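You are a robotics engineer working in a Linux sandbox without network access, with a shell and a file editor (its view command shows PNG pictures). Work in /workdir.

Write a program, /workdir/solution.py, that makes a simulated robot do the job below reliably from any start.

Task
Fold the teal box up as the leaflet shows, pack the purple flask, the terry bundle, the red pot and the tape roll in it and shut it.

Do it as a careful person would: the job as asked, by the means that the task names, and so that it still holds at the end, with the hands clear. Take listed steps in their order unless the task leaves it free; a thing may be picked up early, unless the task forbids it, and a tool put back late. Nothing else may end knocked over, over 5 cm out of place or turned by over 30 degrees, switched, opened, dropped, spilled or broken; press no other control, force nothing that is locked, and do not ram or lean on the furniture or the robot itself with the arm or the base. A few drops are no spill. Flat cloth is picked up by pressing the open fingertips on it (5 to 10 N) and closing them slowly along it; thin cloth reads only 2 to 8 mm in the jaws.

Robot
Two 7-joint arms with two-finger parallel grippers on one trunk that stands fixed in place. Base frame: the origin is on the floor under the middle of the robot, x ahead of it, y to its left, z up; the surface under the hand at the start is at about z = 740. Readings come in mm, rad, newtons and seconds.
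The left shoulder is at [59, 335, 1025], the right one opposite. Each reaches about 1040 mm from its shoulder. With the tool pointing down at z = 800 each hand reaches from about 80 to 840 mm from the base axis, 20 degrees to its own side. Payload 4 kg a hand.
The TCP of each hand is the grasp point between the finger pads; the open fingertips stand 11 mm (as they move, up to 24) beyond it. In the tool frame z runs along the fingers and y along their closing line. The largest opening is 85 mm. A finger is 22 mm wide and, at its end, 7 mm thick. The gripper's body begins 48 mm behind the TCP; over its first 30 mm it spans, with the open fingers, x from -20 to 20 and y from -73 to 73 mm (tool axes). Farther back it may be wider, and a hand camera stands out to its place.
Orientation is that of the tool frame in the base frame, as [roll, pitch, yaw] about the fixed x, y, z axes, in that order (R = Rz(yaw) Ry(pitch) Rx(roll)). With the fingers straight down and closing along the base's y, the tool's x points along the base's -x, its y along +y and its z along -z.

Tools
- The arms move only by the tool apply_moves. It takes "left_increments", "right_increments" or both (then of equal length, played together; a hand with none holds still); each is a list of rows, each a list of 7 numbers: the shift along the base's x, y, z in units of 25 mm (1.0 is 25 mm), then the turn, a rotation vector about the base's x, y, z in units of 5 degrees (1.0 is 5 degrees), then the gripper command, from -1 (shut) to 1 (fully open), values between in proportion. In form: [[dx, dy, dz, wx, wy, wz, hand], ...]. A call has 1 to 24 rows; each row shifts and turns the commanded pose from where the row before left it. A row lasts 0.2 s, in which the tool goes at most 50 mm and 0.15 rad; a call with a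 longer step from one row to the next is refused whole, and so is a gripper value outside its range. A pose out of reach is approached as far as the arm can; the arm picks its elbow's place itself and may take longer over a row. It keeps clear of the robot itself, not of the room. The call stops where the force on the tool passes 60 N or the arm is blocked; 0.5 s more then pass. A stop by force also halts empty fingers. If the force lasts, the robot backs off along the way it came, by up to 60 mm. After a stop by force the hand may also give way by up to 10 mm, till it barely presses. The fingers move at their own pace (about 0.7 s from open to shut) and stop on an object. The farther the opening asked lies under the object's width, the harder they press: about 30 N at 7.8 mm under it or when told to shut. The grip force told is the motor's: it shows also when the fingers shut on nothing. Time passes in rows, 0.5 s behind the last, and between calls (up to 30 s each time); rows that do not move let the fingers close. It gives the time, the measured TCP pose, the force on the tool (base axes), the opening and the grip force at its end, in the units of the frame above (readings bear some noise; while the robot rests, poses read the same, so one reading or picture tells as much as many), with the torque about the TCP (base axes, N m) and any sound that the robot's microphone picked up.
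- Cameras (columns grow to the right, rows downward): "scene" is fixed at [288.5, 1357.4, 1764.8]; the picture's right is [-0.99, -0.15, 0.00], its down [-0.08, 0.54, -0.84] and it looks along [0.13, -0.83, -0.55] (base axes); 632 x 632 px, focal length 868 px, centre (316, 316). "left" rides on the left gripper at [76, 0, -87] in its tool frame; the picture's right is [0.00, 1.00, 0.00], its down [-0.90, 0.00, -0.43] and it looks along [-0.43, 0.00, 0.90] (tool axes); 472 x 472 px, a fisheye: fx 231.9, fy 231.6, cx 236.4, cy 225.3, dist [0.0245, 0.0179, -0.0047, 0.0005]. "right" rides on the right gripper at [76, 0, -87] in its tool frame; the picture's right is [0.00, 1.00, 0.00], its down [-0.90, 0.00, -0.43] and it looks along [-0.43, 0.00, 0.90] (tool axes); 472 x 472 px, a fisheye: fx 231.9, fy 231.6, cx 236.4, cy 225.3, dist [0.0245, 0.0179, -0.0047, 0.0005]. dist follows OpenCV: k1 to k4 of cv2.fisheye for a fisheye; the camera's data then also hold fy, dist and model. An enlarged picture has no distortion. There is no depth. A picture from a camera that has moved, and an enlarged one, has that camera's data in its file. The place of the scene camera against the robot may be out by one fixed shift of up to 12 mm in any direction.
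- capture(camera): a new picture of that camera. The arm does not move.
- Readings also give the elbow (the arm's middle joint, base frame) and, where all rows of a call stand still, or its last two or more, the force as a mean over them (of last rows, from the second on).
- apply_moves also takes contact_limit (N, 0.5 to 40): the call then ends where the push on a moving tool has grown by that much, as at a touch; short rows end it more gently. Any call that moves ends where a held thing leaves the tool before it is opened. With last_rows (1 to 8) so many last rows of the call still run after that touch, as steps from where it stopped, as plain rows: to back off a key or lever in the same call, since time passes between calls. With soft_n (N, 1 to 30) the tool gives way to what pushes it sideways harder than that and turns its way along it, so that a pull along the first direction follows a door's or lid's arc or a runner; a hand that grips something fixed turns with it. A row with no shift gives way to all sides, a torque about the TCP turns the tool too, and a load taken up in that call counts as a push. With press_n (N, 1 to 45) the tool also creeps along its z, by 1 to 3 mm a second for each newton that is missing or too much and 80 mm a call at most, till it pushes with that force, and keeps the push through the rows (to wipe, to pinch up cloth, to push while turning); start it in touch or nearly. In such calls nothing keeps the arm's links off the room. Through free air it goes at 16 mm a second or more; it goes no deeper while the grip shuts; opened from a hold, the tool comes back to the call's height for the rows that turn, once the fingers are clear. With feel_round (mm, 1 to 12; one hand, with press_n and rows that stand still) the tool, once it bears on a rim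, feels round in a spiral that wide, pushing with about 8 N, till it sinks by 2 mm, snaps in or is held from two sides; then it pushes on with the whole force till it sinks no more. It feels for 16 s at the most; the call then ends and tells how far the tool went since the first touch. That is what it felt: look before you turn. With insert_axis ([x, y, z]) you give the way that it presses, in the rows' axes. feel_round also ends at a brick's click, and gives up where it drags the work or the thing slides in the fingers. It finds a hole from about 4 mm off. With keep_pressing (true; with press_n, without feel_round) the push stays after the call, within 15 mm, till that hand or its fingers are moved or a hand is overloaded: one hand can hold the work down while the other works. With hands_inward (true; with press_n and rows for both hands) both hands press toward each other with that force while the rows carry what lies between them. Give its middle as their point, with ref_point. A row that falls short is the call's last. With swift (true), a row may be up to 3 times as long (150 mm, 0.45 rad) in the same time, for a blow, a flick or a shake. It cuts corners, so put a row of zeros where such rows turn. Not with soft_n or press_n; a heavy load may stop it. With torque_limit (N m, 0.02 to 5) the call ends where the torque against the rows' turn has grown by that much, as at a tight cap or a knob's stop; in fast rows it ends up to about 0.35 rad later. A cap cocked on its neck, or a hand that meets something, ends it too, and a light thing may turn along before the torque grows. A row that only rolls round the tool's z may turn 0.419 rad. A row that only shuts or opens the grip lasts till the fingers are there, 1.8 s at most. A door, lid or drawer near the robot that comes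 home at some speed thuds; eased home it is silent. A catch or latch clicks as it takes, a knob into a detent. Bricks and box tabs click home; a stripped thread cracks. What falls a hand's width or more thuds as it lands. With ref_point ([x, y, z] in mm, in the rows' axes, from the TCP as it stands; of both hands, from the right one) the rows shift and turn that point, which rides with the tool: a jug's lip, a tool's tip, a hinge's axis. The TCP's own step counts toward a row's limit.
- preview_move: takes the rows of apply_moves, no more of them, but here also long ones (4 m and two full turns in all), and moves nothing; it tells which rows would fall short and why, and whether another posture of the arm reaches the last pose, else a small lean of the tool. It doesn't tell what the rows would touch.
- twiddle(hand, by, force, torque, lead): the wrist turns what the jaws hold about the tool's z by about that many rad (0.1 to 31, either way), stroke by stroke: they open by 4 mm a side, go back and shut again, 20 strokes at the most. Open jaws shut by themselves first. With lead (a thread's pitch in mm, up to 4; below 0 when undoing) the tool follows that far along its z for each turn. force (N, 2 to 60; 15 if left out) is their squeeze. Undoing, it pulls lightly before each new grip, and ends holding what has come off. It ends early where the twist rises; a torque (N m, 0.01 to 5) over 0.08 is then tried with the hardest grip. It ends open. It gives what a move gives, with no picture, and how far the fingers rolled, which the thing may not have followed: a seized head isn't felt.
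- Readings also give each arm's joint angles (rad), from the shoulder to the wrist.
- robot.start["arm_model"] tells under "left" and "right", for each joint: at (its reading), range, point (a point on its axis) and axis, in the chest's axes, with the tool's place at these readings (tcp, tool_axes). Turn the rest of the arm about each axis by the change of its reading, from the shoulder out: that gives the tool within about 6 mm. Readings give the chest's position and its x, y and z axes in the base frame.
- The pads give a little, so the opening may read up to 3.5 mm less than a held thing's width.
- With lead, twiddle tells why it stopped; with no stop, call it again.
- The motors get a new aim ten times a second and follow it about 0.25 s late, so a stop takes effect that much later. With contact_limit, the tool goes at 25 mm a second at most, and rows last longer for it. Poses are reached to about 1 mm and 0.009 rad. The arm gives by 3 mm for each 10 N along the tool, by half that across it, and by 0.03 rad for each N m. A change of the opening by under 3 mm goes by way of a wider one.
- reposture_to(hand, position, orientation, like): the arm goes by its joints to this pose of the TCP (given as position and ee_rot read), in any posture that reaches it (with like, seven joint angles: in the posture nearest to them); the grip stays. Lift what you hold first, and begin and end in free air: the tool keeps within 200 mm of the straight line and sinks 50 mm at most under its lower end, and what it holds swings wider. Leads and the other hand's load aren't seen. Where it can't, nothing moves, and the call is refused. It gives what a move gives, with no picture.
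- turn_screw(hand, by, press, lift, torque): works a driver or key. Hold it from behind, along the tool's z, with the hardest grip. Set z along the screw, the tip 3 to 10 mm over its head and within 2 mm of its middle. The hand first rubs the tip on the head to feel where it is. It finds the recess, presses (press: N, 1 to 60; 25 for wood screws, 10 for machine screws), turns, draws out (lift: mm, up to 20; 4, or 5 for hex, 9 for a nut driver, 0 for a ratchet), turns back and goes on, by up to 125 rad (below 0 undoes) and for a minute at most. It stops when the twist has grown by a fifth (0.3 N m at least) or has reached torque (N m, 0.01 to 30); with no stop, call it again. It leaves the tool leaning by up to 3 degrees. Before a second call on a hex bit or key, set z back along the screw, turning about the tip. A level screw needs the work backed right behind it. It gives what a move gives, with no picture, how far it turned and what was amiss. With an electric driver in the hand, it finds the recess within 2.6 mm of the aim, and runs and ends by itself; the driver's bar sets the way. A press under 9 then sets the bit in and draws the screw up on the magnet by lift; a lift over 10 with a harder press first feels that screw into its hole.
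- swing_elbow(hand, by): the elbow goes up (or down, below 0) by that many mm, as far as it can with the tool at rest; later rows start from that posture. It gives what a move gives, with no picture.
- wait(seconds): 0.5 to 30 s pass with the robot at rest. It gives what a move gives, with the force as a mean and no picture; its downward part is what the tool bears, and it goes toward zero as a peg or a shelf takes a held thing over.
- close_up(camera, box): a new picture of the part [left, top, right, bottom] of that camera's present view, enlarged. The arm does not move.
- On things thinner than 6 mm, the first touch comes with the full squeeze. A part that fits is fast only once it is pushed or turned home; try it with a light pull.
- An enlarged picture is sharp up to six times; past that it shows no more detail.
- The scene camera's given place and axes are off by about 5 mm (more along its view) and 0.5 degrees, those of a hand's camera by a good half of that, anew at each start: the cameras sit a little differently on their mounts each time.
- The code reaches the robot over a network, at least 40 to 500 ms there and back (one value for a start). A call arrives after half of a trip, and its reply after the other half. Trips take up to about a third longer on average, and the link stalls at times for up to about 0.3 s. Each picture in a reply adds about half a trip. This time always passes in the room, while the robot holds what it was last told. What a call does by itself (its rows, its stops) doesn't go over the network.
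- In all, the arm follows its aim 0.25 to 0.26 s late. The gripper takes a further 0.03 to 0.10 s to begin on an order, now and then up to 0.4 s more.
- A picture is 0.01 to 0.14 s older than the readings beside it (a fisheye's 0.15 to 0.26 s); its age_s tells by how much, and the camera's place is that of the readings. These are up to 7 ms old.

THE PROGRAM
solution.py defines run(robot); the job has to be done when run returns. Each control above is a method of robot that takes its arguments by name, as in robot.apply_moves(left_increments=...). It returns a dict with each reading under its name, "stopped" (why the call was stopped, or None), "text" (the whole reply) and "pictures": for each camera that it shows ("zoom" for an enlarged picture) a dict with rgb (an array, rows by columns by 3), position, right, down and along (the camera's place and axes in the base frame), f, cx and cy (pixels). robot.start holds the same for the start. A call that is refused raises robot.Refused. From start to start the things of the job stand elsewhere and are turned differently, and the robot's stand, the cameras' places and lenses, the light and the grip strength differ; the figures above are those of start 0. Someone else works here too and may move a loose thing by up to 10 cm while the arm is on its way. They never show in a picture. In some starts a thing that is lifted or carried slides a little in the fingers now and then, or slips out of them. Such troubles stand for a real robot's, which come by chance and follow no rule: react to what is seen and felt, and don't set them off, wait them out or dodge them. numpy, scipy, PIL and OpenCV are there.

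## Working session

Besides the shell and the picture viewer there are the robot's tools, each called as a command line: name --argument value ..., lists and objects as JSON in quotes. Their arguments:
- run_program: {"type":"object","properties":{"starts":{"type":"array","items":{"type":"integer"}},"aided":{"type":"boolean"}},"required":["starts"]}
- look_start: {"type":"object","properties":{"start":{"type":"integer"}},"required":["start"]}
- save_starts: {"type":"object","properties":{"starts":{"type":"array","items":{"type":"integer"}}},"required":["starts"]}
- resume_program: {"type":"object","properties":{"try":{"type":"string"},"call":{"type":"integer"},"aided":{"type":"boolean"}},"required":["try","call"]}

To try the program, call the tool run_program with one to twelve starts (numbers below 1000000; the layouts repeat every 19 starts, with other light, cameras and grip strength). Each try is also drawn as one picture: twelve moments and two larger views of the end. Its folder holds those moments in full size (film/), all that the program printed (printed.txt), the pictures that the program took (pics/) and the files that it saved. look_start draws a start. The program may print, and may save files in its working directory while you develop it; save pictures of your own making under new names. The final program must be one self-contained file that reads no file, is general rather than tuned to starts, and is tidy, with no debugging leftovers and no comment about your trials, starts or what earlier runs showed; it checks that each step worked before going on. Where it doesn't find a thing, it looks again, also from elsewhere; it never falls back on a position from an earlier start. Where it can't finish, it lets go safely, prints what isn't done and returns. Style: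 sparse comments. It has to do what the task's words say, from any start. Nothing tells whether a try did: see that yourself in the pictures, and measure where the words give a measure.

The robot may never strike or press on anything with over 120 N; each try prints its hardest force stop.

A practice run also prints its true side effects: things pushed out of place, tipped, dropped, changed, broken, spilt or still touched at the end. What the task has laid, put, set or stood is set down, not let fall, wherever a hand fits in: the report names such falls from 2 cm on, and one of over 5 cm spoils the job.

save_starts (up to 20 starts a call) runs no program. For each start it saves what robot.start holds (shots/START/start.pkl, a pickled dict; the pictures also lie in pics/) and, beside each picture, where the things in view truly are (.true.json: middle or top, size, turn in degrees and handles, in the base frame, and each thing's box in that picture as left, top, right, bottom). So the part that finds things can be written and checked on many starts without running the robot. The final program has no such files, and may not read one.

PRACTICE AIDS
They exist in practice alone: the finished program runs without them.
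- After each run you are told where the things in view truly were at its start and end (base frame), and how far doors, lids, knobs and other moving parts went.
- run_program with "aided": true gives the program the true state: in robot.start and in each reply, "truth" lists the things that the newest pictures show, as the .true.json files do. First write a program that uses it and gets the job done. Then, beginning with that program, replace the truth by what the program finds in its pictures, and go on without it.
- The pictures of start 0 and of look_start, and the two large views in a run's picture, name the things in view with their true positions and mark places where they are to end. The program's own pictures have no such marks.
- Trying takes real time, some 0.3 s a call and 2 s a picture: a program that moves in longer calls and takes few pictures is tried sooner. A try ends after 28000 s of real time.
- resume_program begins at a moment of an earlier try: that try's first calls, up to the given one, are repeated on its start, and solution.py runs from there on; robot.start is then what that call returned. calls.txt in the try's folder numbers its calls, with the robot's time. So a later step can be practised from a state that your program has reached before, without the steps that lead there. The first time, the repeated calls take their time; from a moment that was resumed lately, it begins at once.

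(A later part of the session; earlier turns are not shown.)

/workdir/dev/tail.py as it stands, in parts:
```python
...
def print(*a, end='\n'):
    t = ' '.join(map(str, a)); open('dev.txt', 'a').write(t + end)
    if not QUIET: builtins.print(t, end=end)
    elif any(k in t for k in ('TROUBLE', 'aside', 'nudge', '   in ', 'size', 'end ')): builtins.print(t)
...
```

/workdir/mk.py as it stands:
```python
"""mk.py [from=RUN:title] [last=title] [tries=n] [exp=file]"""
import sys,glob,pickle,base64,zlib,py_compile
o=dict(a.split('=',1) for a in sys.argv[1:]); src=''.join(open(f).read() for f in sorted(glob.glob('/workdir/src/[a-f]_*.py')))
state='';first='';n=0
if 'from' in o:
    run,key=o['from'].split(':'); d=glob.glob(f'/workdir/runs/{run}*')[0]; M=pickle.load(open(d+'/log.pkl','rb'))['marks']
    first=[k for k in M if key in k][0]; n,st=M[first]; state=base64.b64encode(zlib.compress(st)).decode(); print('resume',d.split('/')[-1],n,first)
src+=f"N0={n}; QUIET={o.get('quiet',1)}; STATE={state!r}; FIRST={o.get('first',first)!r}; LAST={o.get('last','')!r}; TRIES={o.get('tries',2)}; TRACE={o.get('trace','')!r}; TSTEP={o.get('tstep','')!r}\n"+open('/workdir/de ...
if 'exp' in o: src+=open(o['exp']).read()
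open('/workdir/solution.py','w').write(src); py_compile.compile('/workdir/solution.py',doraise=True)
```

run_program --starts '[400,401,402,403,404,405,406,407,408,409]'

```text
start 400: the program ran to its end; ended at 830 s after 390 calls; force stops 0; side effects: none; picture: runs/061_start400/film.png
truly, at the start (base frame, mm): teal box middle [490.0, -245.0, 741.0], turned 166.0 degrees; purple flask middle [408.0, 144.0, 753.0], turned 73.0 degrees; teal box inside top [490.0, -246.0, 743.0], turned 166.0 degrees; terry bundle middle [545.0, 170.0, 754.0], turned 85.0 degrees; red pot middle [750.0, 55.0, 752.0], turned -137.0 degrees; tape roll middle [549.0, 10.0, 749.0], turned 143.0 degrees; teal box right front ear middle [413.0, -106.0, 741.0], turned to -0.0 degrees (shut 90.0, open 0.0); teal box right side middle [384.0, -217.0, 741.0], turned to 0.0 degrees (shut 90.0, open 0.0); teal box front wall middle [519.0, -133.0, 741.0], turned to -0.0 degrees (shut 90.0, open 0.0); teal box wall top middle [526.0, -105.0, 741.0], turned to -0.0 degrees (shut 90.0, open 0.0); teal box inner wall middle [533.0, -78.0, 741.0], turned to 0.0 degrees (shut 90.0, open 0.0); teal box right back ear middle [356.0, -328.0, 741.0], turned to 0.0 degrees (shut 90.0, open 0.0); teal box left front ear middle [625.0, -160.0, 741.0], turned to -0.0 degrees (shut 90.0, open 0.0); teal box back wall middle [462.0, -356.0, 741.0], turned to -0.0 degrees (shut 90.0, open 0.0); teal box left side middle [597.0, -272.0, 741.0], turned to 0.0 degrees (shut 90.0, open 0.0); teal box left back ear middle [568.0, -383.0, 741.0], turned to 0.0 degrees (shut 90.0, open 0.0)
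truly, at the end (base frame, mm): teal box wall top middle [429.0, -36.0, 792.0], turned to 92.3 degrees (shut 90.0, open 0.0); teal box front wall middle [429.0, -33.0, 767.0], turned to 89.5 degrees (shut 90.0, open 0.0); teal box lid flap middle [428.0, -44.0, 768.0], turned to 85.2 degrees (shut 90.0, open 0.0); teal box inner wall middle [429.0, -39.0, 767.0], turned to 88.1 degrees (shut 90.0, open 0.0); teal box lid middle [417.0, -128.0, 791.0], turned to 93.4 degrees (shut 90.0, open 0.0); teal box right lid wing middle [338.0, -115.0, 771.0], turned to 87.9 degrees (shut 90.0, open 0.0); teal box right side middle [334.0, -110.0, 767.0], turned to 89.5 degrees (shut 90.0, open 0.0); teal box left lid wing middle [497.0, -136.0, 771.0], turned to 87.9 degrees (shut 90.0, open 0.0); teal box left side middle [501.0, -132.0, 767.0], turned to 89.5 degrees (shut 90.0, open 0.0); teal box back wall middle [406.0, -211.0, 767.0], turned to 87.7 degrees (shut 90.0, open 0.0)
truly, parts that move: teal box right front ear turns from 90 (shut) to 0 (open) degrees: -0 at the start, -14.4 to 163.8 on the way, 89.6 at the end; teal box right side turns from 90 (shut) to 0 (open) degrees: 0 at the start, 0 to 141.5 on the way, 89.5 at the end; teal box front wall turns from 90 (shut) to 0 (open) degrees: -0 at the start, -0 to 90.9 on the way, 89.5 at the end; teal box wall top turns from 90 (shut) to 0 (open) degrees: -0 at the start, -1.4 to 97.1 on the way, 92.3 at the end; teal box inner wall turns from 90 (shut) to 0 (open) degrees: 0 at the start, -1.1 to 108.6 on the way, 88.1 at the end; teal box right back ear turns from 90 (shut) to 0 (open) degrees: 0 at the start, -14.3 to 166.1 on the way, 89.6 at the end; teal box left front ear turns from 90 (shut) to 0 (open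) degrees: -0 at the start, -21.8 to 165.3 on the way, 89.6 at the end; teal box back wall turns from 90 (shut) to 0 (open) degrees: -0 at the start, -0.1 to 90.5 on the way, 87.7 at the end
The box is folded, packed and shut.

start 401: the program ran to its end; ended at 773 s after 357 calls; force stops 0; side effects: none; picture: runs/061_start401/film.png
truly, at the start (base frame, mm): teal box middle [505.0, -83.0, 741.0], turned -179.0 degrees; purple flask middle [478.0, 158.0, 753.0], turned -169.0 degrees; teal box inside top [505.0, -85.0, 743.0], turned -179.0 degrees; terry bundle middle [628.0, 271.0, 754.0], turned 25.0 degrees; red pot middle [348.0, 116.0, 752.0], turned -64.0 degrees; tape roll middle [466.0, 253.0, 749.0], turned 114.0 degrees; teal box back wall middle [508.0, -198.0, 741.0], turned to -0.0 degrees (shut 90.0, open 0.0); teal box left back ear middle [617.0, -195.0, 741.0], turned to 0.0 degrees (shut 90.0, open 0.0); teal box right back ear middle [398.0, -200.0, 741.0], turned to 0.0 degrees (shut 90.0, open 0.0); teal box left side middle [614.0, -80.0, 741.0], turned to 0.0 degrees (shut 90.0, open 0.0); teal box lid middle [510.0, -307.0, 741.0], turned to 0.0 degrees (shut 90.0, open 0.0); teal box right side middle [395.0, -86.0, 741.0], turned to 0.0 degrees (shut 90.0, open 0.0); teal box left lid wing middle [610.0, -308.0, 741.0], turned to 0.0 degrees (shut 90.0, open 0.0); teal box right lid wing middle [411.0, -313.0, 741.0], turned to 0.0 degrees (shut 90.0, open 0.0); teal box front wall middle [502.0, 32.0, 741.0], turned to -0.0 degrees (shut 90.0, open 0.0); teal box inner wall middle [500.0, 89.0, 741.0], turned to -0.0 degrees (shut 90.0, open 0.0)
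truly, at the end (base frame, mm): teal box middle [424.0, -126.0, 741.0], turned 172.0 degrees; teal box wall top middle [436.0, -41.0, 793.0], turned to 87.9 degrees (shut 90.0, open 0.0); teal box lid flap middle [435.0, -48.0, 769.0], turned to 87.7 degrees (shut 90.0, open 0.0); teal box front wall middle [436.0, -38.0, 767.0], turned to 89.5 degrees (shut 90.0, open 0.0); teal box inner wall middle [435.0, -44.0, 768.0], turned to 92.6 degrees (shut 90.0, open 0.0); teal box lid middle [424.0, -132.0, 791.0], turned to 91.1 degrees (shut 90.0, open 0.0); teal box right lid wing middle [344.0, -118.0, 772.0], turned to 87.9 degrees (shut 90.0, open 0.0); teal box right side middle [341.0, -115.0, 767.0], turned to 89.3 degrees (shut 90.0, open 0.0); teal box left lid wing middle [503.0, -139.0, 772.0], turned to 87.9 degrees (shut 90.0, open 0.0); teal box left side middle [508.0, -138.0, 767.0], turned to 89.3 degrees (shut 90.0, open 0.0); teal box back wall middle [412.0, -215.0, 767.0], turned to 89.6 degrees (shut 90.0, open 0.0)
truly, parts that move: teal box back wall turns from 90 (shut) to 0 (open) degrees: -0 at the start, -0.4 to 90.5 on the way, 89.6 at the end; teal box left back ear turns from 90 (shut) to 0 (open) degrees: 0 at the start, -17 to 165.2 on the way, 89.8 at the end; teal box right back ear turns from 90 (shut) to 0 (open) degrees: 0 at the start, -20.1 to 165.3 on the way, 89.8 at the end; teal box left side turns from 90 (shut) to 0 (open) degrees: 0 at the start, 0 to 142.3 on the way, 89.3 at the end; teal box lid turns from 90 (shut) to 0 (open) degrees: 0 at the start, -3 to 91.1 on the way, 91.1 at the end; teal box right side turns from 90 (shut) to 0 (open) degrees: 0 at the start, 0 to 143.3 on the way, 89.3 at the end; teal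 box left lid wing turns from 90 (shut) to 0 (open) degrees: 0 at the start, 0 to 143 on the way, 87.9 at the end; teal box right lid wing turns from 90 (shut) to 0 (open) degrees: 0 at the start, 0 to 142.4 on the way, 87.9 at the end
The box is folded, packed and shut.

start 402: the program ran to its end; ended at 808 s after 389 calls; force stops 0; side effects: none; picture: runs/061_start402/film.png
truly, at the start (base frame, mm): teal box middle [550.0, -269.0, 741.0], turned 138.0 degrees; purple flask middle [682.0, 113.0, 753.0], turned 28.0 degrees; teal box inside top [549.0, -270.0, 743.0], turned 138.0 degrees; terry bundle middle [544.0, 75.0, 754.0], turned 12.0 degrees; red pot middle [562.0, -18.0, 752.0], turned 38.0 degrees; tape roll middle [432.0, 130.0, 749.0], turned -147.0 degrees; teal box right side middle [468.0, -195.0, 741.0], turned to 0.0 degrees (shut 90.0, open 0.0); teal box right back ear middle [392.0, -280.0, 741.0], turned to 0.0 degrees (shut 90.0, open 0.0); teal box back wall middle [473.0, -354.0, 741.0], turned to -0.0 degrees (shut 90.0, open 0.0); teal box right front ear middle [546.0, -110.0, 741.0], turned to -0.0 degrees (shut 90.0, open 0.0); teal box left side middle [631.0, -342.0, 741.0], turned to -0.0 degrees (shut 90.0, open 0.0); teal box front wall middle [627.0, -184.0, 741.0], turned to -0.0 degrees (shut 90.0, open 0.0); teal box left back ear middle [554.0, -427.0, 741.0], turned to 0.0 degrees (shut 90.0, open 0.0); teal box right lid wing middle [323.0, -371.0, 741.0], turned to 0.0 degrees (shut 90.0, open 0.0); teal box lid middle [399.0, -435.0, 741.0], turned to -0.0 degrees (shut 90.0, open 0.0); teal box wall top middle [646.0, -162.0, 741.0], turned to -0.0 degrees (shut 90.0, open 0.0)
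truly, at the end (base frame, mm): teal box wall top middle [493.0, -24.0, 792.0], turned to 91.5 degrees (shut 90.0, open 0.0); teal box front wall middle [494.0, -21.0, 767.0], turned to 89.5 degrees (shut 90.0, open 0.0); teal box inner wall middle [493.0, -28.0, 767.0], turned to 89.0 degrees (shut 90.0, open 0.0); teal box lid flap middle [492.0, -31.0, 767.0], turned to 85.9 degrees (shut 90.0, open 0.0); teal box lid middle [475.0, -114.0, 790.0], turned to 92.7 degrees (shut 90.0, open 0.0); teal box right lid wing middle [397.0, -95.0, 770.0], turned to 87.9 degrees (shut 90.0, open 0.0); teal box right side middle [393.0, -92.0, 767.0], turned to 89.5 degrees (shut 90.0, open 0.0); teal box left lid wing middle [554.0, -128.0, 770.0], turned to 87.9 degrees (shut 90.0, open 0.0); teal box left side middle [558.0, -126.0, 767.0], turned to 89.5 degrees (shut 90.0, open 0.0); teal box back wall middle [458.0, -196.0, 767.0], turned to 88.9 degrees (shut 90.0, open 0.0)
truly, parts that move: teal box right side turns from 90 (shut) to 0 (open) degrees: 0 at the start, 0 to 142.6 on the way, 89.5 at the end; teal box right back ear turns from 90 (shut) to 0 (open) degrees: 0 at the start, -18.1 to 165.6 on the way, 90 at the end; teal box back wall turns from 90 (shut) to 0 (open) degrees: -0 at the start, -0.2 to 90.5 on the way, 88.9 at the end; teal box right front ear turns from 90 (shut) to 0 (open) degrees: -0 at the start, -18.1 to 161.5 on the way, 89.6 at the end; teal box left side turns from 90 (shut) to 0 (open) degrees: -0 at the start, -0 to 143.8 on the way, 89.5 at the end; teal box front wall turns from 90 (shut) to 0 (open) degrees: -0 at the start, -0 to 90.8 on the way, 89.5 at the end; teal box left back ear turns from 90 (shut) to 0 (open)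 degrees: 0 at the start, -21.3 to 167.3 on the way, 90 at the end; teal box right lid wing turns from 90 (shut) to 0 (open) degrees: 0 at the start, -0.1 to 142.1 on the way, 87.9 at the end
The box is folded, packed and shut.

start 403: the program ran to its end; ended at 899 s after 358 calls; force stops 0; side effects: none; picture: runs/061_start403/film.png
truly, at the start (base frame, mm): teal box middle [535.0, -121.0, 741.0], turned 180.0 degrees; purple flask middle [366.0, 135.0, 753.0], turned 46.0 degrees; teal box inside top [535.0, -122.0, 743.0], turned 180.0 degrees; terry bundle middle [474.0, 153.0, 754.0], turned 172.0 degrees; red pot middle [519.0, 247.0, 752.0], turned -52.0 degrees; tape roll middle [415.0, 252.0, 749.0], turned 116.0 degrees; teal box right front ear middle [426.0, -5.0, 741.0], turned to -0.0 degrees (shut 90.0, open 0.0); teal box right side middle [425.0, -120.0, 741.0], turned to 0.0 degrees (shut 90.0, open 0.0); teal box front wall middle [535.0, -6.0, 741.0], turned to -0.0 degrees (shut 90.0, open 0.0); teal box wall top middle [536.0, 23.0, 741.0], turned to -0.0 degrees (shut 90.0, open 0.0); teal box right back ear middle [424.0, -234.0, 741.0], turned to 0.0 degrees (shut 90.0, open 0.0); teal box inner wall middle [536.0, 52.0, 741.0], turned to -0.0 degrees (shut 90.0, open 0.0); teal box back wall middle [534.0, -235.0, 741.0], turned to -0.0 degrees (shut 90.0, open 0.0); teal box left front ear middle [645.0, -6.0, 741.0], turned to -0.0 degrees (shut 90.0, open 0.0); teal box left side middle [644.0, -121.0, 741.0], turned to 0.0 degrees (shut 90.0, open 0.0); teal box right lid wing middle [433.0, -347.0, 741.0], turned to 0.0 degrees (shut 90.0, open 0.0)
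truly, at the end (base frame, mm): teal box wall top middle [397.0, -23.0, 792.0], turned to 90.7 degrees (shut 90.0, open 0.0); teal box front wall middle [397.0, -20.0, 767.0], turned to 89.5 degrees (shut 90.0, open 0.0); teal box inner wall middle [397.0, -27.0, 767.0], turned to 89.8 degrees (shut 90.0, open 0.0); teal box lid flap middle [396.0, -30.0, 767.0], turned to 86.9 degrees (shut 90.0, open 0.0); teal box lid middle [392.0, -114.0, 790.0], turned to 91.8 degrees (shut 90.0, open 0.0); teal box right lid wing middle [312.0, -107.0, 770.0], turned to 87.9 degrees (shut 90.0, open 0.0); teal box right side middle [308.0, -105.0, 767.0], turned to 89.4 degrees (shut 90.0, open 0.0); teal box left lid wing middle [472.0, -116.0, 770.0], turned to 87.9 degrees (shut 90.0, open 0.0); teal box left side middle [476.0, -114.0, 767.0], turned to 89.4 degrees (shut 90.0, open 0.0); teal box back wall middle [387.0, -198.0, 767.0], turned to 89.6 degrees (shut 90.0, open 0.0)
truly, parts that move: teal box right front ear turns from 90 (shut) to 0 (open) degrees: -0 at the start, -17.7 to 164.9 on the way, 89.6 at the end; teal box right side turns from 90 (shut) to 0 (open) degrees: 0 at the start, 0 to 142.5 on the way, 89.4 at the end; teal box front wall turns from 90 (shut) to 0 (open) degrees: -0 at the start, -0 to 90.8 on the way, 89.5 at the end; teal box wall top turns from 90 (shut) to 0 (open) degrees: -0 at the start, -0.1 to 97.6 on the way, 90.7 at the end; teal box right back ear turns from 90 (shut) to 0 (open) degrees: 0 at the start, -17.6 to 163.9 on the way, 89.8 at the end; teal box inner wall turns from 90 (shut) to 0 (open) degrees: -0 at the start, -1.6 to 109.5 on the way, 89.8 at the end; teal box back wall turns from 90 (shut) to 0 (open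) degrees: -0 at the start, -0.3 to 90.5 on the way, 89.6 at the end; teal box left front ear turns from 90 (shut) to 0 (open) degrees: -0 at the start, -21.5 to 164.1 on the way, 89.6 at the end
The box is folded, packed and shut.

start 404: the program ran to its end; ended at 846 s after 399 calls; force stops 0; side effects: none; picture: runs/061_start404/film.png
truly, at the start (base frame, mm): teal box middle [433.0, -179.0, 741.0], turned 168.0 degrees; purple flask middle [396.0, 159.0, 753.0], turned 9.0 degrees; teal box inside top [432.0, -181.0, 743.0], turned 168.0 degrees; terry bundle middle [531.0, 292.0, 754.0], turned -31.0 degrees; red pot middle [445.0, 82.0, 752.0], turned 166.0 degrees; tape roll middle [569.0, 190.0, 749.0], turned 38.0 degrees; teal box inner wall middle [470.0, -11.0, 741.0], turned to 0.0 degrees (shut 90.0, open 0.0); teal box front wall middle [458.0, -67.0, 741.0], turned to -0.0 degrees (shut 90.0, open 0.0); teal box right side middle [326.0, -155.0, 741.0], turned to 0.0 degrees (shut 90.0, open 0.0); teal box left side middle [540.0, -203.0, 741.0], turned to 0.0 degrees (shut 90.0, open 0.0); teal box wall top middle [464.0, -39.0, 741.0], turned to -0.0 degrees (shut 90.0, open 0.0); leaflet middle [682.0, -230.0, 873.0], turned -91.0 degrees; teal box back wall middle [408.0, -291.0, 741.0], turned to -0.0 degrees (shut 90.0, open 0.0); teal box right front ear middle [351.0, -43.0, 741.0], turned to -0.0 degrees (shut 90.0, open 0.0); teal box left front ear middle [565.0, -90.0, 741.0], turned to -0.0 degrees (shut 90.0, open 0.0); teal box right back ear middle [301.0, -267.0, 741.0], turned to 0.0 degrees (shut 90.0, open 0.0)
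truly, at the end (base frame, mm): teal box wall top middle [390.0, -68.0, 793.0], turned to 90.0 degrees (shut 90.0, open 0.0); teal box front wall middle [390.0, -65.0, 767.0], turned to 89.5 degrees (shut 90.0, open 0.0); teal box inner wall middle [390.0, -71.0, 767.0], turned to 90.4 degrees (shut 90.0, open 0.0); teal box lid flap middle [389.0, -75.0, 768.0], turned to 85.9 degrees (shut 90.0, open 0.0); teal box lid middle [383.0, -160.0, 791.0], turned to 92.7 degrees (shut 90.0, open 0.0); teal box right lid wing middle [303.0, -151.0, 771.0], turned to 87.9 degrees (shut 90.0, open 0.0); teal box right side middle [300.0, -148.0, 767.0], turned to 89.4 degrees (shut 90.0, open 0.0); teal box left lid wing middle [463.0, -163.0, 771.0], turned to 87.9 degrees (shut 90.0, open 0.0); teal box left side middle [468.0, -160.0, 767.0], turned to 89.4 degrees (shut 90.0, open 0.0); teal box back wall middle [377.0, -243.0, 767.0], turned to 88.6 degrees (shut 90.0, open 0.0); leaflet middle [682.0, -230.0, 873.0], turned -91.0 degrees
truly, parts that move: teal box inner wall turns from 90 (shut) to 0 (open) degrees: 0 at the start, -1.6 to 109.9 on the way, 90.4 at the end; teal box front wall turns from 90 (shut) to 0 (open) degrees: -0 at the start, -0 to 90.7 on the way, 89.5 at the end; teal box right side turns from 90 (shut) to 0 (open) degrees: 0 at the start, 0 to 145 on the way, 89.4 at the end; teal box left side turns from 90 (shut) to 0 (open) degrees: 0 at the start, 0 to 144.7 on the way, 89.4 at the end; teal box wall top turns from 90 (shut) to 0 (open) degrees: -0 at the start, -0.9 to 97.9 on the way, 90 at the end; teal box back wall turns from 90 (shut) to 0 (open) degrees: -0 at the start, -0.7 to 90.5 on the way, 88.6 at the end; teal box right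 front ear turns from 90 (shut) to 0 (open) degrees: -0 at the start, -24.5 to 165.2 on the way, 89.6 at the end; teal box left front ear turns from 90 (shut) to 0 (open) degrees: -0 at the start, -23.7 to 164.8 on the way, 89.6 at the end
Trouble with "pack the purple flask": the purple flask has slipped out of the fingers
The box is folded, packed and shut.

start 405: the program ran to its end; ended at 804 s after 379 calls; force stops 0; side effects: none; picture: runs/061_start405/film.png
truly, at the start (base frame, mm): teal box middle [455.0, -263.0, 741.0], turned 156.0 degrees; purple flask middle [466.0, 246.0, 753.0], turned 8.0 degrees; teal box inside top [455.0, -264.0, 743.0], turned 156.0 degrees; terry bundle middle [593.0, 171.0, 754.0], turned -80.0 degrees; red pot middle [435.0, -18.0, 752.0], turned 98.0 degrees; tape roll middle [503.0, 140.0, 749.0], turned -55.0 degrees; teal box right front ear middle [402.0, -113.0, 741.0], turned to -0.0 degrees (shut 90.0, open 0.0); teal box front wall middle [502.0, -158.0, 741.0], turned to -0.0 degrees (shut 90.0, open 0.0); teal box wall top middle [514.0, -131.0, 741.0], turned to -0.0 degrees (shut 90.0, open 0.0); teal box inner wall middle [525.0, -105.0, 741.0], turned to 0.0 degrees (shut 90.0, open 0.0); teal box right side middle [355.0, -218.0, 741.0], turned to 0.0 degrees (shut 90.0, open 0.0); teal box left front ear middle [602.0, -202.0, 741.0], turned to -0.0 degrees (shut 90.0, open 0.0); leaflet middle [724.0, -211.0, 873.0], turned -101.0 degrees; teal box left side middle [556.0, -307.0, 741.0], turned to 0.0 degrees (shut 90.0, open 0.0); teal box right back ear middle [309.0, -322.0, 741.0], turned to 0.0 degrees (shut 90.0, open 0.0); teal box back wall middle [409.0, -367.0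, 741.0], turned to -0.0 degrees (shut 90.0, open 0.0)
truly, at the end (base frame, mm): teal box wall top middle [395.0, -66.0, 792.0], turned to 92.6 degrees (shut 90.0, open 0.0); teal box front wall middle [395.0, -63.0, 767.0], turned to 89.5 degrees (shut 90.0, open 0.0); teal box inner wall middle [395.0, -69.0, 767.0], turned to 87.9 degrees (shut 90.0, open 0.0); teal box lid flap middle [394.0, -74.0, 767.0], turned to 85.0 degrees (shut 90.0, open 0.0); teal box lid middle [389.0, -158.0, 790.0], turned to 93.5 degrees (shut 90.0, open 0.0); teal box right lid wing middle [309.0, -150.0, 770.0], turned to 87.9 degrees (shut 90.0, open 0.0); teal box right side middle [305.0, -146.0, 767.0], turned to 89.5 degrees (shut 90.0, open 0.0); teal box left lid wing middle [469.0, -161.0, 770.0], turned to 87.9 degrees (shut 90.0, open 0.0); teal box left side middle [473.0, -157.0, 767.0], turned to 89.5 degrees (shut 90.0, open 0.0); teal box back wall middle [383.0, -242.0, 767.0], turned to 88.2 degrees (shut 90.0, open 0.0); leaflet middle [724.0, -211.0, 873.0], turned -101.0 degrees
truly, parts that move: teal box right front ear turns from 90 (shut) to 0 (open) degrees: -0 at the start, -25.4 to 163.1 on the way, 89.6 at the end; teal box front wall turns from 90 (shut) to 0 (open) degrees: -0 at the start, -0 to 90.8 on the way, 89.5 at the end; teal box wall top turns from 90 (shut) to 0 (open) degrees: -0 at the start, -1 to 97.2 on the way, 92.6 at the end; teal box inner wall turns from 90 (shut) to 0 (open) degrees: 0 at the start, -0.7 to 109.7 on the way, 87.9 at the end; teal box right side turns from 90 (shut) to 0 (open) degrees: 0 at the start, 0 to 145.3 on the way, 89.5 at the end; teal box left front ear turns from 90 (shut) to 0 (open) degrees: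 -0 at the start, -20.1 to 164.3 on the way, 89.6 at the end; teal box left side turns from 90 (shut) to 0 (open) degrees: 0 at the start, 0 to 143.4 on the way, 89.5 at the end; teal box right back ear turns from 90 (shut) to 0 (open) degrees: 0 at the start, -25.4 to 163.4 on the way, 89.6 at the end
The box is folded, packed and shut.

start 406: the program ran to its end; ended at 818 s after 366 calls; force stops 0; side effects: none; picture: runs/061_start406/film.png
truly, at the start (base frame, mm): teal box middle [472.0, -229.0, 741.0], turned 160.0 degrees; purple flask middle [502.0, 189.0, 753.0], turned 49.0 degrees; teal box inside top [472.0, -230.0, 743.0], turned 160.0 degrees; terry bundle middle [319.0, 86.0, 754.0], turned -27.0 degrees; red pot middle [411.0, 35.0, 752.0], turned 147.0 degrees; tape roll middle [407.0, 216.0, 749.0], turned -80.0 degrees; teal box front wall middle [512.0, -121.0, 741.0], turned to -0.0 degrees (shut 90.0, open 0.0); teal box left side middle [575.0, -266.0, 741.0], turned to 0.0 degrees (shut 90.0, open 0.0); teal box wall top middle [521.0, -94.0, 741.0], turned to -0.0 degrees (shut 90.0, open 0.0); teal box left front ear middle [615.0, -158.0, 741.0], turned to -0.0 degrees (shut 90.0, open 0.0); teal box inner wall middle [531.0, -67.0, 741.0], turned to 0.0 degrees (shut 90.0, open 0.0); teal box right side middle [369.0, -191.0, 741.0], turned to 0.0 degrees (shut 90.0, open 0.0); teal box right front ear middle [409.0, -83.0, 741.0], turned to -0.0 degrees (shut 90.0, open 0.0); leaflet middle [746.0, -288.0, 873.0], turned -95.0 degrees; teal box back wall middle [433.0, -336.0, 741.0], turned to -0.0 degrees (shut 90.0, open 0.0); teal box left back ear middle [536.0, -373.0, 741.0], turned to 0.0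 degrees (shut 90.0, open 0.0)
truly, at the end (base frame, mm): teal box wall top middle [398.0, -53.0, 793.0], turned to 89.5 degrees (shut 90.0, open 0.0); teal box lid flap middle [397.0, -61.0, 769.0], turned to 86.4 degrees (shut 90.0, open 0.0); teal box front wall middle [399.0, -50.0, 767.0], turned to 89.5 degrees (shut 90.0, open 0.0); teal box inner wall middle [398.0, -57.0, 767.0], turned to 91.0 degrees (shut 90.0, open 0.0); teal box lid middle [387.0, -145.0, 791.0], turned to 92.2 degrees (shut 90.0, open 0.0); teal box right lid wing middle [307.0, -132.0, 771.0], turned to 87.9 degrees (shut 90.0, open 0.0); teal box right side middle [304.0, -128.0, 767.0], turned to 89.3 degrees (shut 90.0, open 0.0); teal box left lid wing middle [467.0, -152.0, 771.0], turned to 87.9 degrees (shut 90.0, open 0.0); teal box left side middle [471.0, -149.0, 767.0], turned to 89.3 degrees (shut 90.0, open 0.0); teal box back wall middle [376.0, -228.0, 767.0], turned to 88.6 degrees (shut 90.0, open 0.0); leaflet middle [746.0, -288.0, 873.0], turned -95.0 degrees
truly, parts that move: teal box front wall turns from 90 (shut) to 0 (open) degrees: -0 at the start, -0 to 90.7 on the way, 89.5 at the end; teal box left side turns from 90 (shut) to 0 (open) degrees: 0 at the start, 0 to 142.9 on the way, 89.3 at the end; teal box wall top turns from 90 (shut) to 0 (open) degrees: -0 at the start, -0.1 to 98 on the way, 89.5 at the end; teal box left front ear turns from 90 (shut) to 0 (open) degrees: -0 at the start, -18.8 to 164.7 on the way, 89.6 at the end; teal box inner wall turns from 90 (shut) to 0 (open) degrees: 0 at the start, 0 to 110.3 on the way, 91 at the end; teal box right side turns from 90 (shut) to 0 (open) degrees: 0 at the start, 0 to 144.6 on the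 way, 89.3 at the end; teal box right front ear turns from 90 (shut) to 0 (open) degrees: -0 at the start, -23.4 to 163.6 on the way, 89.6 at the end; teal box back wall turns from 90 (shut) to 0 (open) degrees: -0 at the start, -0.1 to 90.5 on the way, 88.6 at the end
The box is folded, packed and shut.

start 407: the program ran to its end; ended at 827 s after 368 calls; force stops 0; side effects: none; picture: runs/061_start407/film.png
truly, at the start (base frame, mm): teal box middle [589.0, -224.0, 741.0], turned 179.0 degrees; purple flask middle [453.0, 89.0, 753.0], turned 0.0 degrees; teal box inside top [589.0, -226.0, 743.0], turned 179.0 degrees; terry bundle middle [660.0, 188.0, 754.0], turned -59.0 degrees; red pot middle [733.0, 27.0, 752.0], turned -146.0 degrees; tape roll middle [578.0, 72.0, 749.0], turned -33.0 degrees; teal box right side middle [479.0, -223.0, 741.0], turned to 0.0 degrees (shut 90.0, open 0.0); teal box right back ear middle [478.0, -338.0, 741.0], turned to 0.0 degrees (shut 90.0, open 0.0); teal box right front ear middle [480.0, -108.0, 741.0], turned to -0.0 degrees (shut 90.0, open 0.0); teal box back wall middle [588.0, -339.0, 741.0], turned to -0.0 degrees (shut 90.0, open 0.0); teal box front wall middle [590.0, -109.0, 741.0], turned to -0.0 degrees (shut 90.0, open 0.0); teal box wall top middle [590.0, -81.0, 741.0], turned to -0.0 degrees (shut 90.0, open 0.0); teal box right lid wing middle [487.0, -451.0, 741.0], turned to 0.0 degrees (shut 90.0, open 0.0); teal box left side middle [699.0, -225.0, 741.0], turned to 0.0 degrees (shut 90.0, open 0.0); teal box inner wall middle [590.0, -52.0, 741.0], turned to 0.0 degrees (shut 90.0, open 0.0); teal box lid middle [587.0, -449.0, 741.0], turned to 0.0 degrees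 (shut 90.0, open 0.0)
truly, at the end (base frame, mm): teal box wall top middle [487.0, -24.0, 792.0], turned to 92.1 degrees (shut 90.0, open 0.0); teal box front wall middle [488.0, -20.0, 767.0], turned to 89.5 degrees (shut 90.0, open 0.0); teal box inner wall middle [487.0, -27.0, 767.0], turned to 88.4 degrees (shut 90.0, open 0.0); teal box lid flap middle [486.0, -31.0, 767.0], turned to 85.7 degrees (shut 90.0, open 0.0); teal box lid middle [469.0, -114.0, 790.0], turned to 92.9 degrees (shut 90.0, open 0.0); teal box right lid wing middle [391.0, -95.0, 771.0], turned to 87.9 degrees (shut 90.0, open 0.0); teal box right side middle [388.0, -91.0, 767.0], turned to 89.4 degrees (shut 90.0, open 0.0); teal box left lid wing middle [548.0, -127.0, 771.0], turned to 87.9 degrees (shut 90.0, open 0.0); teal box left side middle [553.0, -125.0, 767.0], turned to 89.4 degrees (shut 90.0, open 0.0); teal box back wall middle [452.0, -196.0, 767.0], turned to 88.5 degrees (shut 90.0, open 0.0)
truly, parts that move: teal box right side turns from 90 (shut) to 0 (open) degrees: 0 at the start, 0 to 144.5 on the way, 89.4 at the end; teal box right back ear turns from 90 (shut) to 0 (open) degrees: 0 at the start, -23.1 to 167.7 on the way, 89.6 at the end; teal box right front ear turns from 90 (shut) to 0 (open) degrees: -0 at the start, -23.2 to 166.2 on the way, 89.6 at the end; teal box back wall turns from 90 (shut) to 0 (open) degrees: -0 at the start, -0.3 to 90.5 on the way, 88.5 at the end; teal box front wall turns from 90 (shut) to 0 (open) degrees: -0 at the start, -0 to 90.5 on the way, 89.5 at the end; teal box wall top turns from 90 (shut) to 0 (open) degrees: -0 at the start, -0.1 to 97.9 on the way, 92.1 at the end; teal box right lid wing turns from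 90 (shut) to 0 (open) degrees: 0 at the start, -0.4 to 142.6 on the way, 87.9 at the end; teal box left side turns from 90 (shut) to 0 (open) degrees: 0 at the start, 0 to 144.2 on the way, 89.4 at the end
The box is folded, packed and shut.

start 408: the program ran to its end; ended at 776 s after 356 calls; force stops 0; side effects: none; picture: runs/061_start408/film.png
truly, at the start (base frame, mm): teal box middle [606.0, -106.0, 741.0], turned 144.0 degrees; purple flask middle [569.0, 243.0, 753.0], turned 97.0 degrees; teal box inside top [605.0, -107.0, 743.0], turned 144.0 degrees; terry bundle middle [419.0, 152.0, 754.0], turned 73.0 degrees; red pot middle [545.0, 142.0, 752.0], turned 88.0 degrees; tape roll middle [720.0, 209.0, 749.0], turned 140.0 degrees; teal box back wall middle [538.0, -199.0, 741.0], turned to -0.0 degrees (shut 90.0, open 0.0); teal box right back ear middle [450.0, -134.0, 741.0], turned to 0.0 degrees (shut 90.0, open 0.0); teal box right side middle [517.0, -41.0, 741.0], turned to 0.0 degrees (shut 90.0, open 0.0); teal box lid middle [474.0, -287.0, 741.0], turned to 0.0 degrees (shut 90.0, open 0.0); teal box right lid wing middle [391.0, -231.0, 741.0], turned to 0.0 degrees (shut 90.0, open 0.0); teal box left back ear middle [627.0, -263.0, 741.0], turned to 0.0 degrees (shut 90.0, open 0.0); teal box left side middle [695.0, -171.0, 741.0], turned to 0.0 degrees (shut 90.0, open 0.0); teal box left lid wing middle [552.0, -348.0, 741.0], turned to 0.0 degrees (shut 90.0, open 0.0); teal box front wall middle [674.0, -13.0, 741.0], turned to -0.0 degrees (shut 90.0, open 0.0); teal box right front ear middle [585.0, 51.0, 741.0], turned to -0.0 degrees (shut 90.0, open 0.0)
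truly, at the end (base frame, mm): teal box wall top middle [490.0, -22.0, 792.0], turned to 92.9 degrees (shut 90.0, open 0.0); teal box front wall middle [490.0, -18.0, 767.0], turned to 89.5 degrees (shut 90.0, open 0.0); teal box inner wall middle [489.0, -25.0, 767.0], turned to 87.0 degrees (shut 90.0, open 0.0); teal box lid flap middle [488.0, -30.0, 766.0], turned to 84.8 degrees (shut 90.0, open 0.0); teal box lid middle [471.0, -113.0, 790.0], turned to 94.1 degrees (shut 90.0, open 0.0); teal box right lid wing middle [393.0, -94.0, 770.0], turned to 88.0 degrees (shut 90.0, open 0.0); teal box right side middle [390.0, -89.0, 767.0], turned to 89.6 degrees (shut 90.0, open 0.0); teal box left lid wing middle [550.0, -126.0, 770.0], turned to 88.0 degrees (shut 90.0, open 0.0); teal box left side middle [555.0, -123.0, 767.0], turned to 89.6 degrees (shut 90.0, open 0.0); teal box back wall middle [455.0, -194.0, 767.0], turned to 87.6 degrees (shut 90.0, open 0.0)
truly, parts that move: teal box back wall turns from 90 (shut) to 0 (open) degrees: -0 at the start, -0.5 to 90.5 on the way, 87.6 at the end; teal box right back ear turns from 90 (shut) to 0 (open) degrees: 0 at the start, -23 to 164.6 on the way, 89.5 at the end; teal box right side turns from 90 (shut) to 0 (open) degrees: 0 at the start, -0.1 to 144.4 on the way, 89.6 at the end; teal box lid turns from 90 (shut) to 0 (open) degrees: 0 at the start, -3.5 to 94.1 on the way, 94.1 at the end; teal box right lid wing turns from 90 (shut) to 0 (open) degrees: 0 at the start, -0.5 to 143.7 on the way, 88 at the end; teal box left back ear turns from 90 (shut) to 0 (open) degrees: 0 at the start, -14 to 164.1 on the way, 89.6 at the end; teal box left side turns from 90 (shut) to 0 (open) degrees: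 0 at the start, 0 to 141.3 on the way, 89.6 at the end; teal box left lid wing turns from 90 (shut) to 0 (open) degrees: 0 at the start, 0 to 142.6 on the way, 88 at the end
The box is folded, packed and shut.

start 409: the program ran to its end; ended at 675 s after 326 calls; force stops 0; side effects: none; picture: runs/061_start409/film.png
truly, at the start (base frame, mm): teal box middle [485.0, 11.0, 741.0], turned 159.0 degrees; purple flask middle [352.0, 357.0, 753.0], turned -148.0 degrees; teal box inside top [484.0, 10.0, 743.0], turned 159.0 degrees; terry bundle middle [356.0, 232.0, 754.0], turned 54.0 degrees; red pot middle [442.0, 289.0, 752.0], turned 76.0 degrees; tape roll middle [593.0, 379.0, 749.0], turned 27.0 degrees; teal box right side middle [383.0, 51.0, 741.0], turned to 0.0 degrees (shut 90.0, open 0.0); teal box right back ear middle [342.0, -56.0, 741.0], turned to 0.0 degrees (shut 90.0, open 0.0); teal box back wall middle [444.0, -96.0, 741.0], turned to -0.0 degrees (shut 90.0, open 0.0); teal box right front ear middle [424.0, 158.0, 741.0], turned to -0.0 degrees (shut 90.0, open 0.0); teal box front wall middle [526.0, 119.0, 741.0], turned to -0.0 degrees (shut 90.0, open 0.0); teal box right lid wing middle [311.0, -166.0, 741.0], turned to 0.0 degrees (shut 90.0, open 0.0); teal box wall top middle [536.0, 146.0, 741.0], turned to -0.0 degrees (shut 90.0, open 0.0); teal box left side middle [587.0, -28.0, 741.0], turned to 0.0 degrees (shut 90.0, open 0.0); teal box lid middle [405.0, -198.0, 741.0], turned to 0.0 degrees (shut 90.0, open 0.0); teal box left back ear middle [547.0, -134.0, 741.0], turned to 0.0 degrees (shut 90.0, open 0.0)
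truly, at the end (base frame, mm): teal box middle [444.0, -36.0, 741.0], turned 157.0 degrees; purple flask middle [352.0, 357.0, 753.0], turned -148.0 degrees; teal box inside top [443.0, -37.0, 743.0], turned 157.0 degrees; terry bundle middle [356.0, 232.0, 754.0], turned 54.0 degrees; red pot middle [442.0, 289.0, 752.0], turned 76.0 degrees; teal box inner wall middle [485.0, 57.0, 802.0], turned to 69.3 degrees (shut 90.0, open 0.0); teal box wall top middle [493.0, 76.0, 785.0], turned to 25.6 degrees (shut 90.0, open 0.0); teal box left lid wing middle [445.0, -284.0, 742.0], turned to 0.0 degrees (shut 90.0, open 0.0); teal box right front ear middle [427.0, 67.0, 770.0], turned to 86.2 degrees (shut 90.0, open 0.0); teal box front wall middle [486.0, 61.0, 762.0], turned to 51.1 degrees (shut 90.0, open 0.0); teal box lid middle [355.0, -242.0, 742.0], turned to -0.0 degrees (shut 90.0, open 0.0); teal box lid flap middle [313.0, -338.0, 742.0], turned to 0.1 degrees (shut 90.0, open 0.0); teal box left front ear middle [532.0, 22.0, 770.0], turned to 84.8 degrees (shut 90.0, open 0.0); teal box left back ear middle [463.0, -138.0, 770.0], turned to 88.8 degrees (shut 90.0, open 0.0); teal box right side middle [365.0, -1.0, 767.0], turned to 84.7 degrees (shut 90.0, open 0.0); teal box back wall middle [398.0, -141.0, 742.0], turned to 0.0 degrees (shut 90.0, open 0.0)
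truly, parts that move: teal box right side turns from 90 (shut) to 0 (open) degrees: 0 at the start, 0 to 142.4 on the way, 84.7 at the end; teal box right back ear turns from 90 (shut) to 0 (open) degrees: 0 at the start, -17.4 to 163.9 on the way, 89.7 at the end; teal box back wall turns from 90 (shut) to 0 (open) degrees: -0 at the start, -0.4 to 0.9 on the way, 0 at the end; teal box right front ear turns from 90 (shut) to 0 (open) degrees: -0 at the start, -17.4 to 165.3 on the way, 86.2 at the end; teal box front wall turns from 90 (shut) to 0 (open) degrees: -0 at the start, -0 to 90.9 on the way, 51.1 at the end; teal box right lid wing turns from 90 (shut) to 0 (open) degrees: 0 at the start, 0 to 0.5 on the way, 0.5 at the end; teal box wall top turns from 90 (shut) to 0 (open) degrees: -0 at the start, -0.1 to 63.6 on the way, 25.6 at the end; teal box left side turns from 90 (shut) to 0 (open) degrees: 0 at the start, 0 to 141.1 on the way, 83.9 at the end
Trouble with "fold the front wall": right hand out of reach, approached as far as the arm can
Trouble with "fold the front wall": the box is not in plain view
Trouble with "fold the front wall": the box is not in plain view
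Trouble with "fold the front wall": the inner wall is stuck
Trouble with "fold the front wall": the inner wall is stuck
Trouble with "fold the front wall": the inner wall is stuck
Trouble with "fold the front wall": the inner wall is stuck
Trouble with "fold the front wall": the inner wall is stuck
Not done: fold the front wall, raise the back wall, fold the near wing, fold the far wing, fold the flap, pack the purple flask, pack the terry bundle, pack the red pot, pack the tape roll, shut the lid
```

```bash
cd /workdir; d=runs/061_start409; ls $d; sed -n 150,215p $d/calls.txt | cut -c1-170; cat strip.py
```

```text
calls.txt
film
film.png
pics
printed.txt
solution.py
150 349.2 s apply_moves
151 351.0 s apply_moves
152 352.7 s apply_moves
153 355.1 s apply_moves
154 356.1 s apply_moves
155 357.3 s apply_moves
156 358.5 s apply_moves
157 362.6 s apply_moves
158 363.4 s apply_moves
159 364.6 s apply_moves
160 365.9 s apply_moves
161 367.1 s apply_moves
162 382.8 s reposture_to
163 385.3 s reposture_to
164 386.3 s wait
165 388.5 s apply_moves
166 389.6 s wait
167 389.7 s capture
168 389.8 s capture
169 395.6 s apply_moves
170 399.6 s apply_moves
171 403.3 s apply_moves
172 406.4 s apply_moves
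173 408.6 s apply_moves
174 410.2 s apply_moves
175 411.3 s wait
176 411.3 s capture
177 412.5 s wait
178 412.6 s capture
179 415.1 s apply_moves
180 416.5 s apply_moves
181 417.6 s wait
182 420.5 s apply_moves
183 421.6 s wait
184 421.6 s capture
185 421.8 s capture
186 423.1 s apply_moves
187 426.3 s apply_moves
188 429.3 s apply_moves
189 431.6 s apply_moves
190 433.1 s apply_moves
191 434.2 s wait
192 434.3 s capture
193 435.5 s wait
194 435.5 s capture
195 437.3 s apply_moves
196 438.7 s apply_moves
197 439.7 s wait
198 442.7 s apply_moves
199 443.7 s wait
200 443.8 s capture
201 443.9 s capture
202 445.4 s apply_moves
203 449.1 s apply_moves
204 452.1 s apply_moves
205 454.2 s apply_moves
206 455.8 s apply_moves
207 456.9 s wait
208 457.0 s capture
209 458.1 s wait
210 458.2 s capture
211 462.1 s apply_moves
212 466.6 s apply_moves
213 468.8 s apply_moves
214 469.9 s apply_moves
215 472.3 s apply_moves
import sys,glob,json,numpy as np
from PIL import Image, ImageDraw
d=glob.glob(f'runs/{sys.argv[1]}*')[0]; P=sorted(glob.glob(d+'/pics/*_left.png'))[int(sys.argv[2]):int(sys.argv[3]) or None]
W=Image.new('RGB',(1200,300*((len(P)+3)//4)))
for i,p in enumerate(P):
    im=Image.open(p).resize((300,300)); ImageDraw.Draw(im).text((4,4),p.split('/')[-1],fill='yellow'); W.paste(im,(300*(i%4),300*(i//4)))
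W.save(sys.argv[4] if len(sys.argv)>4 else '/tmp/strip.png')
```

View /workdir/runs/061_start409/film.png

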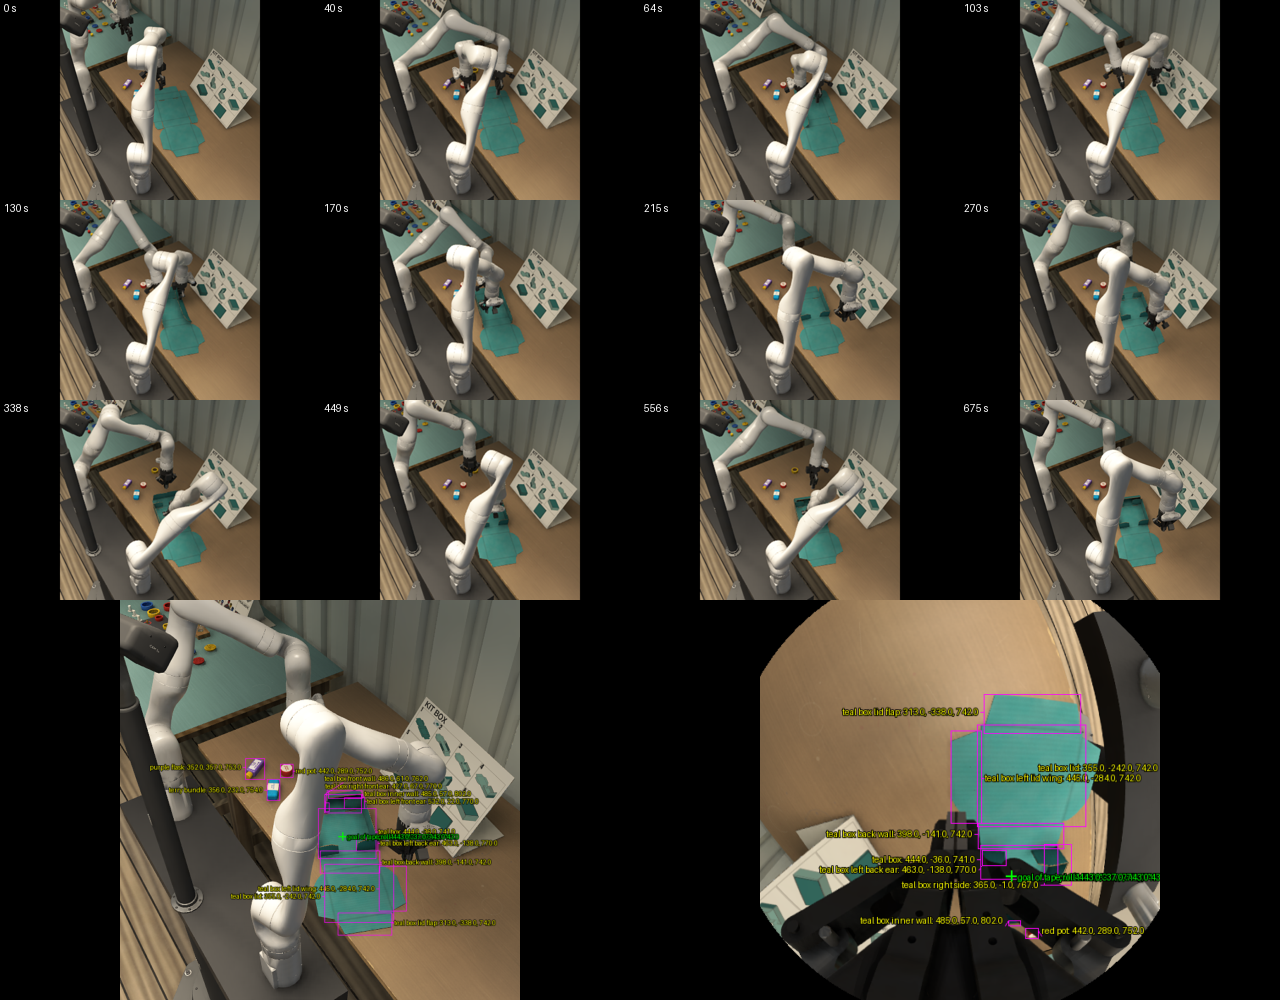

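```bash
cd /workdir; python3 mk.py tries=5 quiet=0 last='raise the back wall'
```

```text
(no output)
```

run_program --starts '[409]' --aided true

```text
start 409: the program ran to its end; ended at 388 s after 180 calls; force stops 0; side effects: none; picture: runs/062_start409/film.png
truly, at the start (base frame, mm): teal box middle [485.0, 11.0, 741.0], turned 159.0 degrees; purple flask middle [352.0, 357.0, 753.0], turned -148.0 degrees; teal box inside top [484.0, 10.0, 743.0], turned 159.0 degrees; terry bundle middle [356.0, 232.0, 754.0], turned 54.0 degrees; red pot middle [442.0, 289.0, 752.0], turned 76.0 degrees; tape roll middle [593.0, 379.0, 749.0], turned 27.0 degrees; teal box right side middle [383.0, 51.0, 741.0], turned to 0.0 degrees (shut 90.0, open 0.0); teal box right back ear middle [342.0, -56.0, 741.0], turned to 0.0 degrees (shut 90.0, open 0.0); teal box back wall middle [444.0, -96.0, 741.0], turned to -0.0 degrees (shut 90.0, open 0.0); teal box right front ear middle [424.0, 158.0, 741.0], turned to -0.0 degrees (shut 90.0, open 0.0); teal box front wall middle [526.0, 119.0, 741.0], turned to -0.0 degrees (shut 90.0, open 0.0); teal box right lid wing middle [311.0, -166.0, 741.0], turned to 0.0 degrees (shut 90.0, open 0.0); teal box wall top middle [536.0, 146.0, 741.0], turned to -0.0 degrees (shut 90.0, open 0.0); teal box left side middle [587.0, -28.0, 741.0], turned to 0.0 degrees (shut 90.0, open 0.0); teal box lid middle [405.0, -198.0, 741.0], turned to 0.0 degrees (shut 90.0, open 0.0); teal box left back ear middle [547.0, -134.0, 741.0], turned to 0.0 degrees (shut 90.0, open 0.0)
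truly, at the end (base frame, mm): teal box middle [478.0, -35.0, 741.0], turned 172.0 degrees; purple flask middle [352.0, 357.0, 753.0], turned -148.0 degrees; teal box inside top [477.0, -37.0, 743.0], turned 172.0 degrees; terry bundle middle [356.0, 232.0, 754.0], turned 54.0 degrees; red pot middle [442.0, 289.0, 752.0], turned 76.0 degrees; tape roll middle [593.0, 379.0, 749.0], turned 27.0 degrees; teal box wall top middle [489.0, 50.0, 793.0], turned to 85.6 degrees (shut 90.0, open 0.0); teal box lid flap middle [434.0, -361.0, 742.0], turned to 0.1 degrees (shut 90.0, open 0.0); teal box lid middle [448.0, -258.0, 741.0], turned to 0.0 degrees (shut 90.0, open 0.0); teal box front wall middle [489.0, 53.0, 767.0], turned to 89.4 degrees (shut 90.0, open 0.0); teal box left lid wing middle [546.0, -274.0, 742.0], turned to 0.0 degrees (shut 90.0, open 0.0); teal box inner wall middle [488.0, 46.0, 768.0], turned to 93.6 degrees (shut 90.0, open 0.0); teal box right lid wing middle [349.0, -248.0, 742.0], turned to 0.1 degrees (shut 90.0, open 0.0); teal box back wall middle [462.0, -149.0, 741.0], turned to -0.0 degrees (shut 90.0, open 0.0); teal box left back ear middle [521.0, -128.0, 767.0], turned to 89.0 degrees (shut 90.0, open 0.0); teal box right side middle [394.0, -24.0, 767.0], turned to 89.1 degrees (shut 90.0, open 0.0)
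truly, parts that move: teal box right side turns from 90 (shut) to 0 (open) degrees: 0 at the start, 0 to 143 on the way, 89.1 at the end; teal box right back ear turns from 90 (shut) to 0 (open) degrees: 0 at the start, -19 to 167.6 on the way, 87.6 at the end; teal box back wall turns from 90 (shut) to 0 (open) degrees: -0 at the start, -0.2 to 0.3 on the way, -0 at the end; teal box right front ear turns from 90 (shut) to 0 (open) degrees: -0 at the start, -19.1 to 163.3 on the way, 89.6 at the end; teal box front wall turns from 90 (shut) to 0 (open) degrees: -0 at the start, -0 to 90.9 on the way, 89.4 at the end; teal box right lid wing turns from 90 (shut) to 0 (open) degrees: 0 at the start, 0 to 0.1 on the way, 0.1 at the end; teal box wall top turns from 90 (shut) to 0 (open) degrees: -0 at the start, -1.2 to 87.1 on the way, 85.6 at the end; teal box left side turns from 90 (shut) to 0 (open) degrees: 0 at the start, 0 to 141.5 on the way, 89.1 at the end
look round @0   @9 [485.7 11.5 -21.0] edge 250.0 leaf [686 -96] -7.0 211 things 4 [1.6 -1.3 -1.7 0.3 -0.1 0.3] [3.3 -0.8 6.0 -0.1 -0.2 -0.1]
near side @9   @34 est s-=85 e--=-8 e-+=-8 s-=85
far side @34   @59 est s+=84 s+=84
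back ears @59   @73 e--=88
   @83 e+-=89 s+=82
front ears @83   @100 e-+=86 s-=83
   @110 e++=89 ERR[1.6 1.0 0.1] tilt0
front wall @110   drag [1 -55 17] got [-10 -53 13] at [477 -40 -8]
   @128 est front=2
   hold 40 grip 10 [-1 8 8] [-1 -1 0] [1 -0 -0]
   @138 est front=3
   hold 40 grip 12 [1 14 5] [2 4 2] [1 3 1]
   @148 est front=14 front=8 top=9
   LEFT 160
   heard click, click call 171
   @180 est front=90 front=89 inner=94 top=86
end 180 388.2
```

```bash
cd /workdir; sed -n 105,150p runs/061_start409/calls.txt | awk '{printf "%s:%s:%s ", $1,$2,substr($4,1,4)}'; cat > solution.py <<'E'
def run(robot):
    s=robot.start
    print({k:v for k,v in s.items() if k not in('pictures','truth','text','arm_model')})
    for c in ('left','right'):
        r=robot.capture(camera=c)
    print([(t['name'],t.get('now'),t['centre'],t.get('yaw')) for t in r['truth'] if t['name'] in('teal box',)])
E
```

```text
105:250.8:appl 106:256.3:appl 107:258.9:appl 108:262.4:appl 109:263.4:appl 110:264.5:wait 111:264.6:capt 112:266.1:appl 113:267.5:appl 114:269.9:appl 115:271.3:appl 116:276.0:appl 117:277.2:appl 118:279.3:appl 119:280.7:appl 120:281.7:wait 121:281.8:capt 122:281.9:capt 123:284.1:appl 124:287.2:appl 125:290.2:appl 126:292.4:appl 127:294.0:appl 128:295.1:wait 129:295.1:capt 130:296.8:appl 131:298.0:appl 132:300.6:appl 133:305.9:appl 134:306.7:appl 135:309.9:appl 136:312.3:appl 137:313.6:appl 138:314.7:wait 139:314.8:capt 140:317.8:appl 141:323.2:appl 142:325.0:appl 143:330.4:appl 144:332.1:appl 145:337.5:appl 146:338.6:wait 147:338.6:capt 148:342.3:appl 149:346.2:appl 150:349.2:appl 
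```

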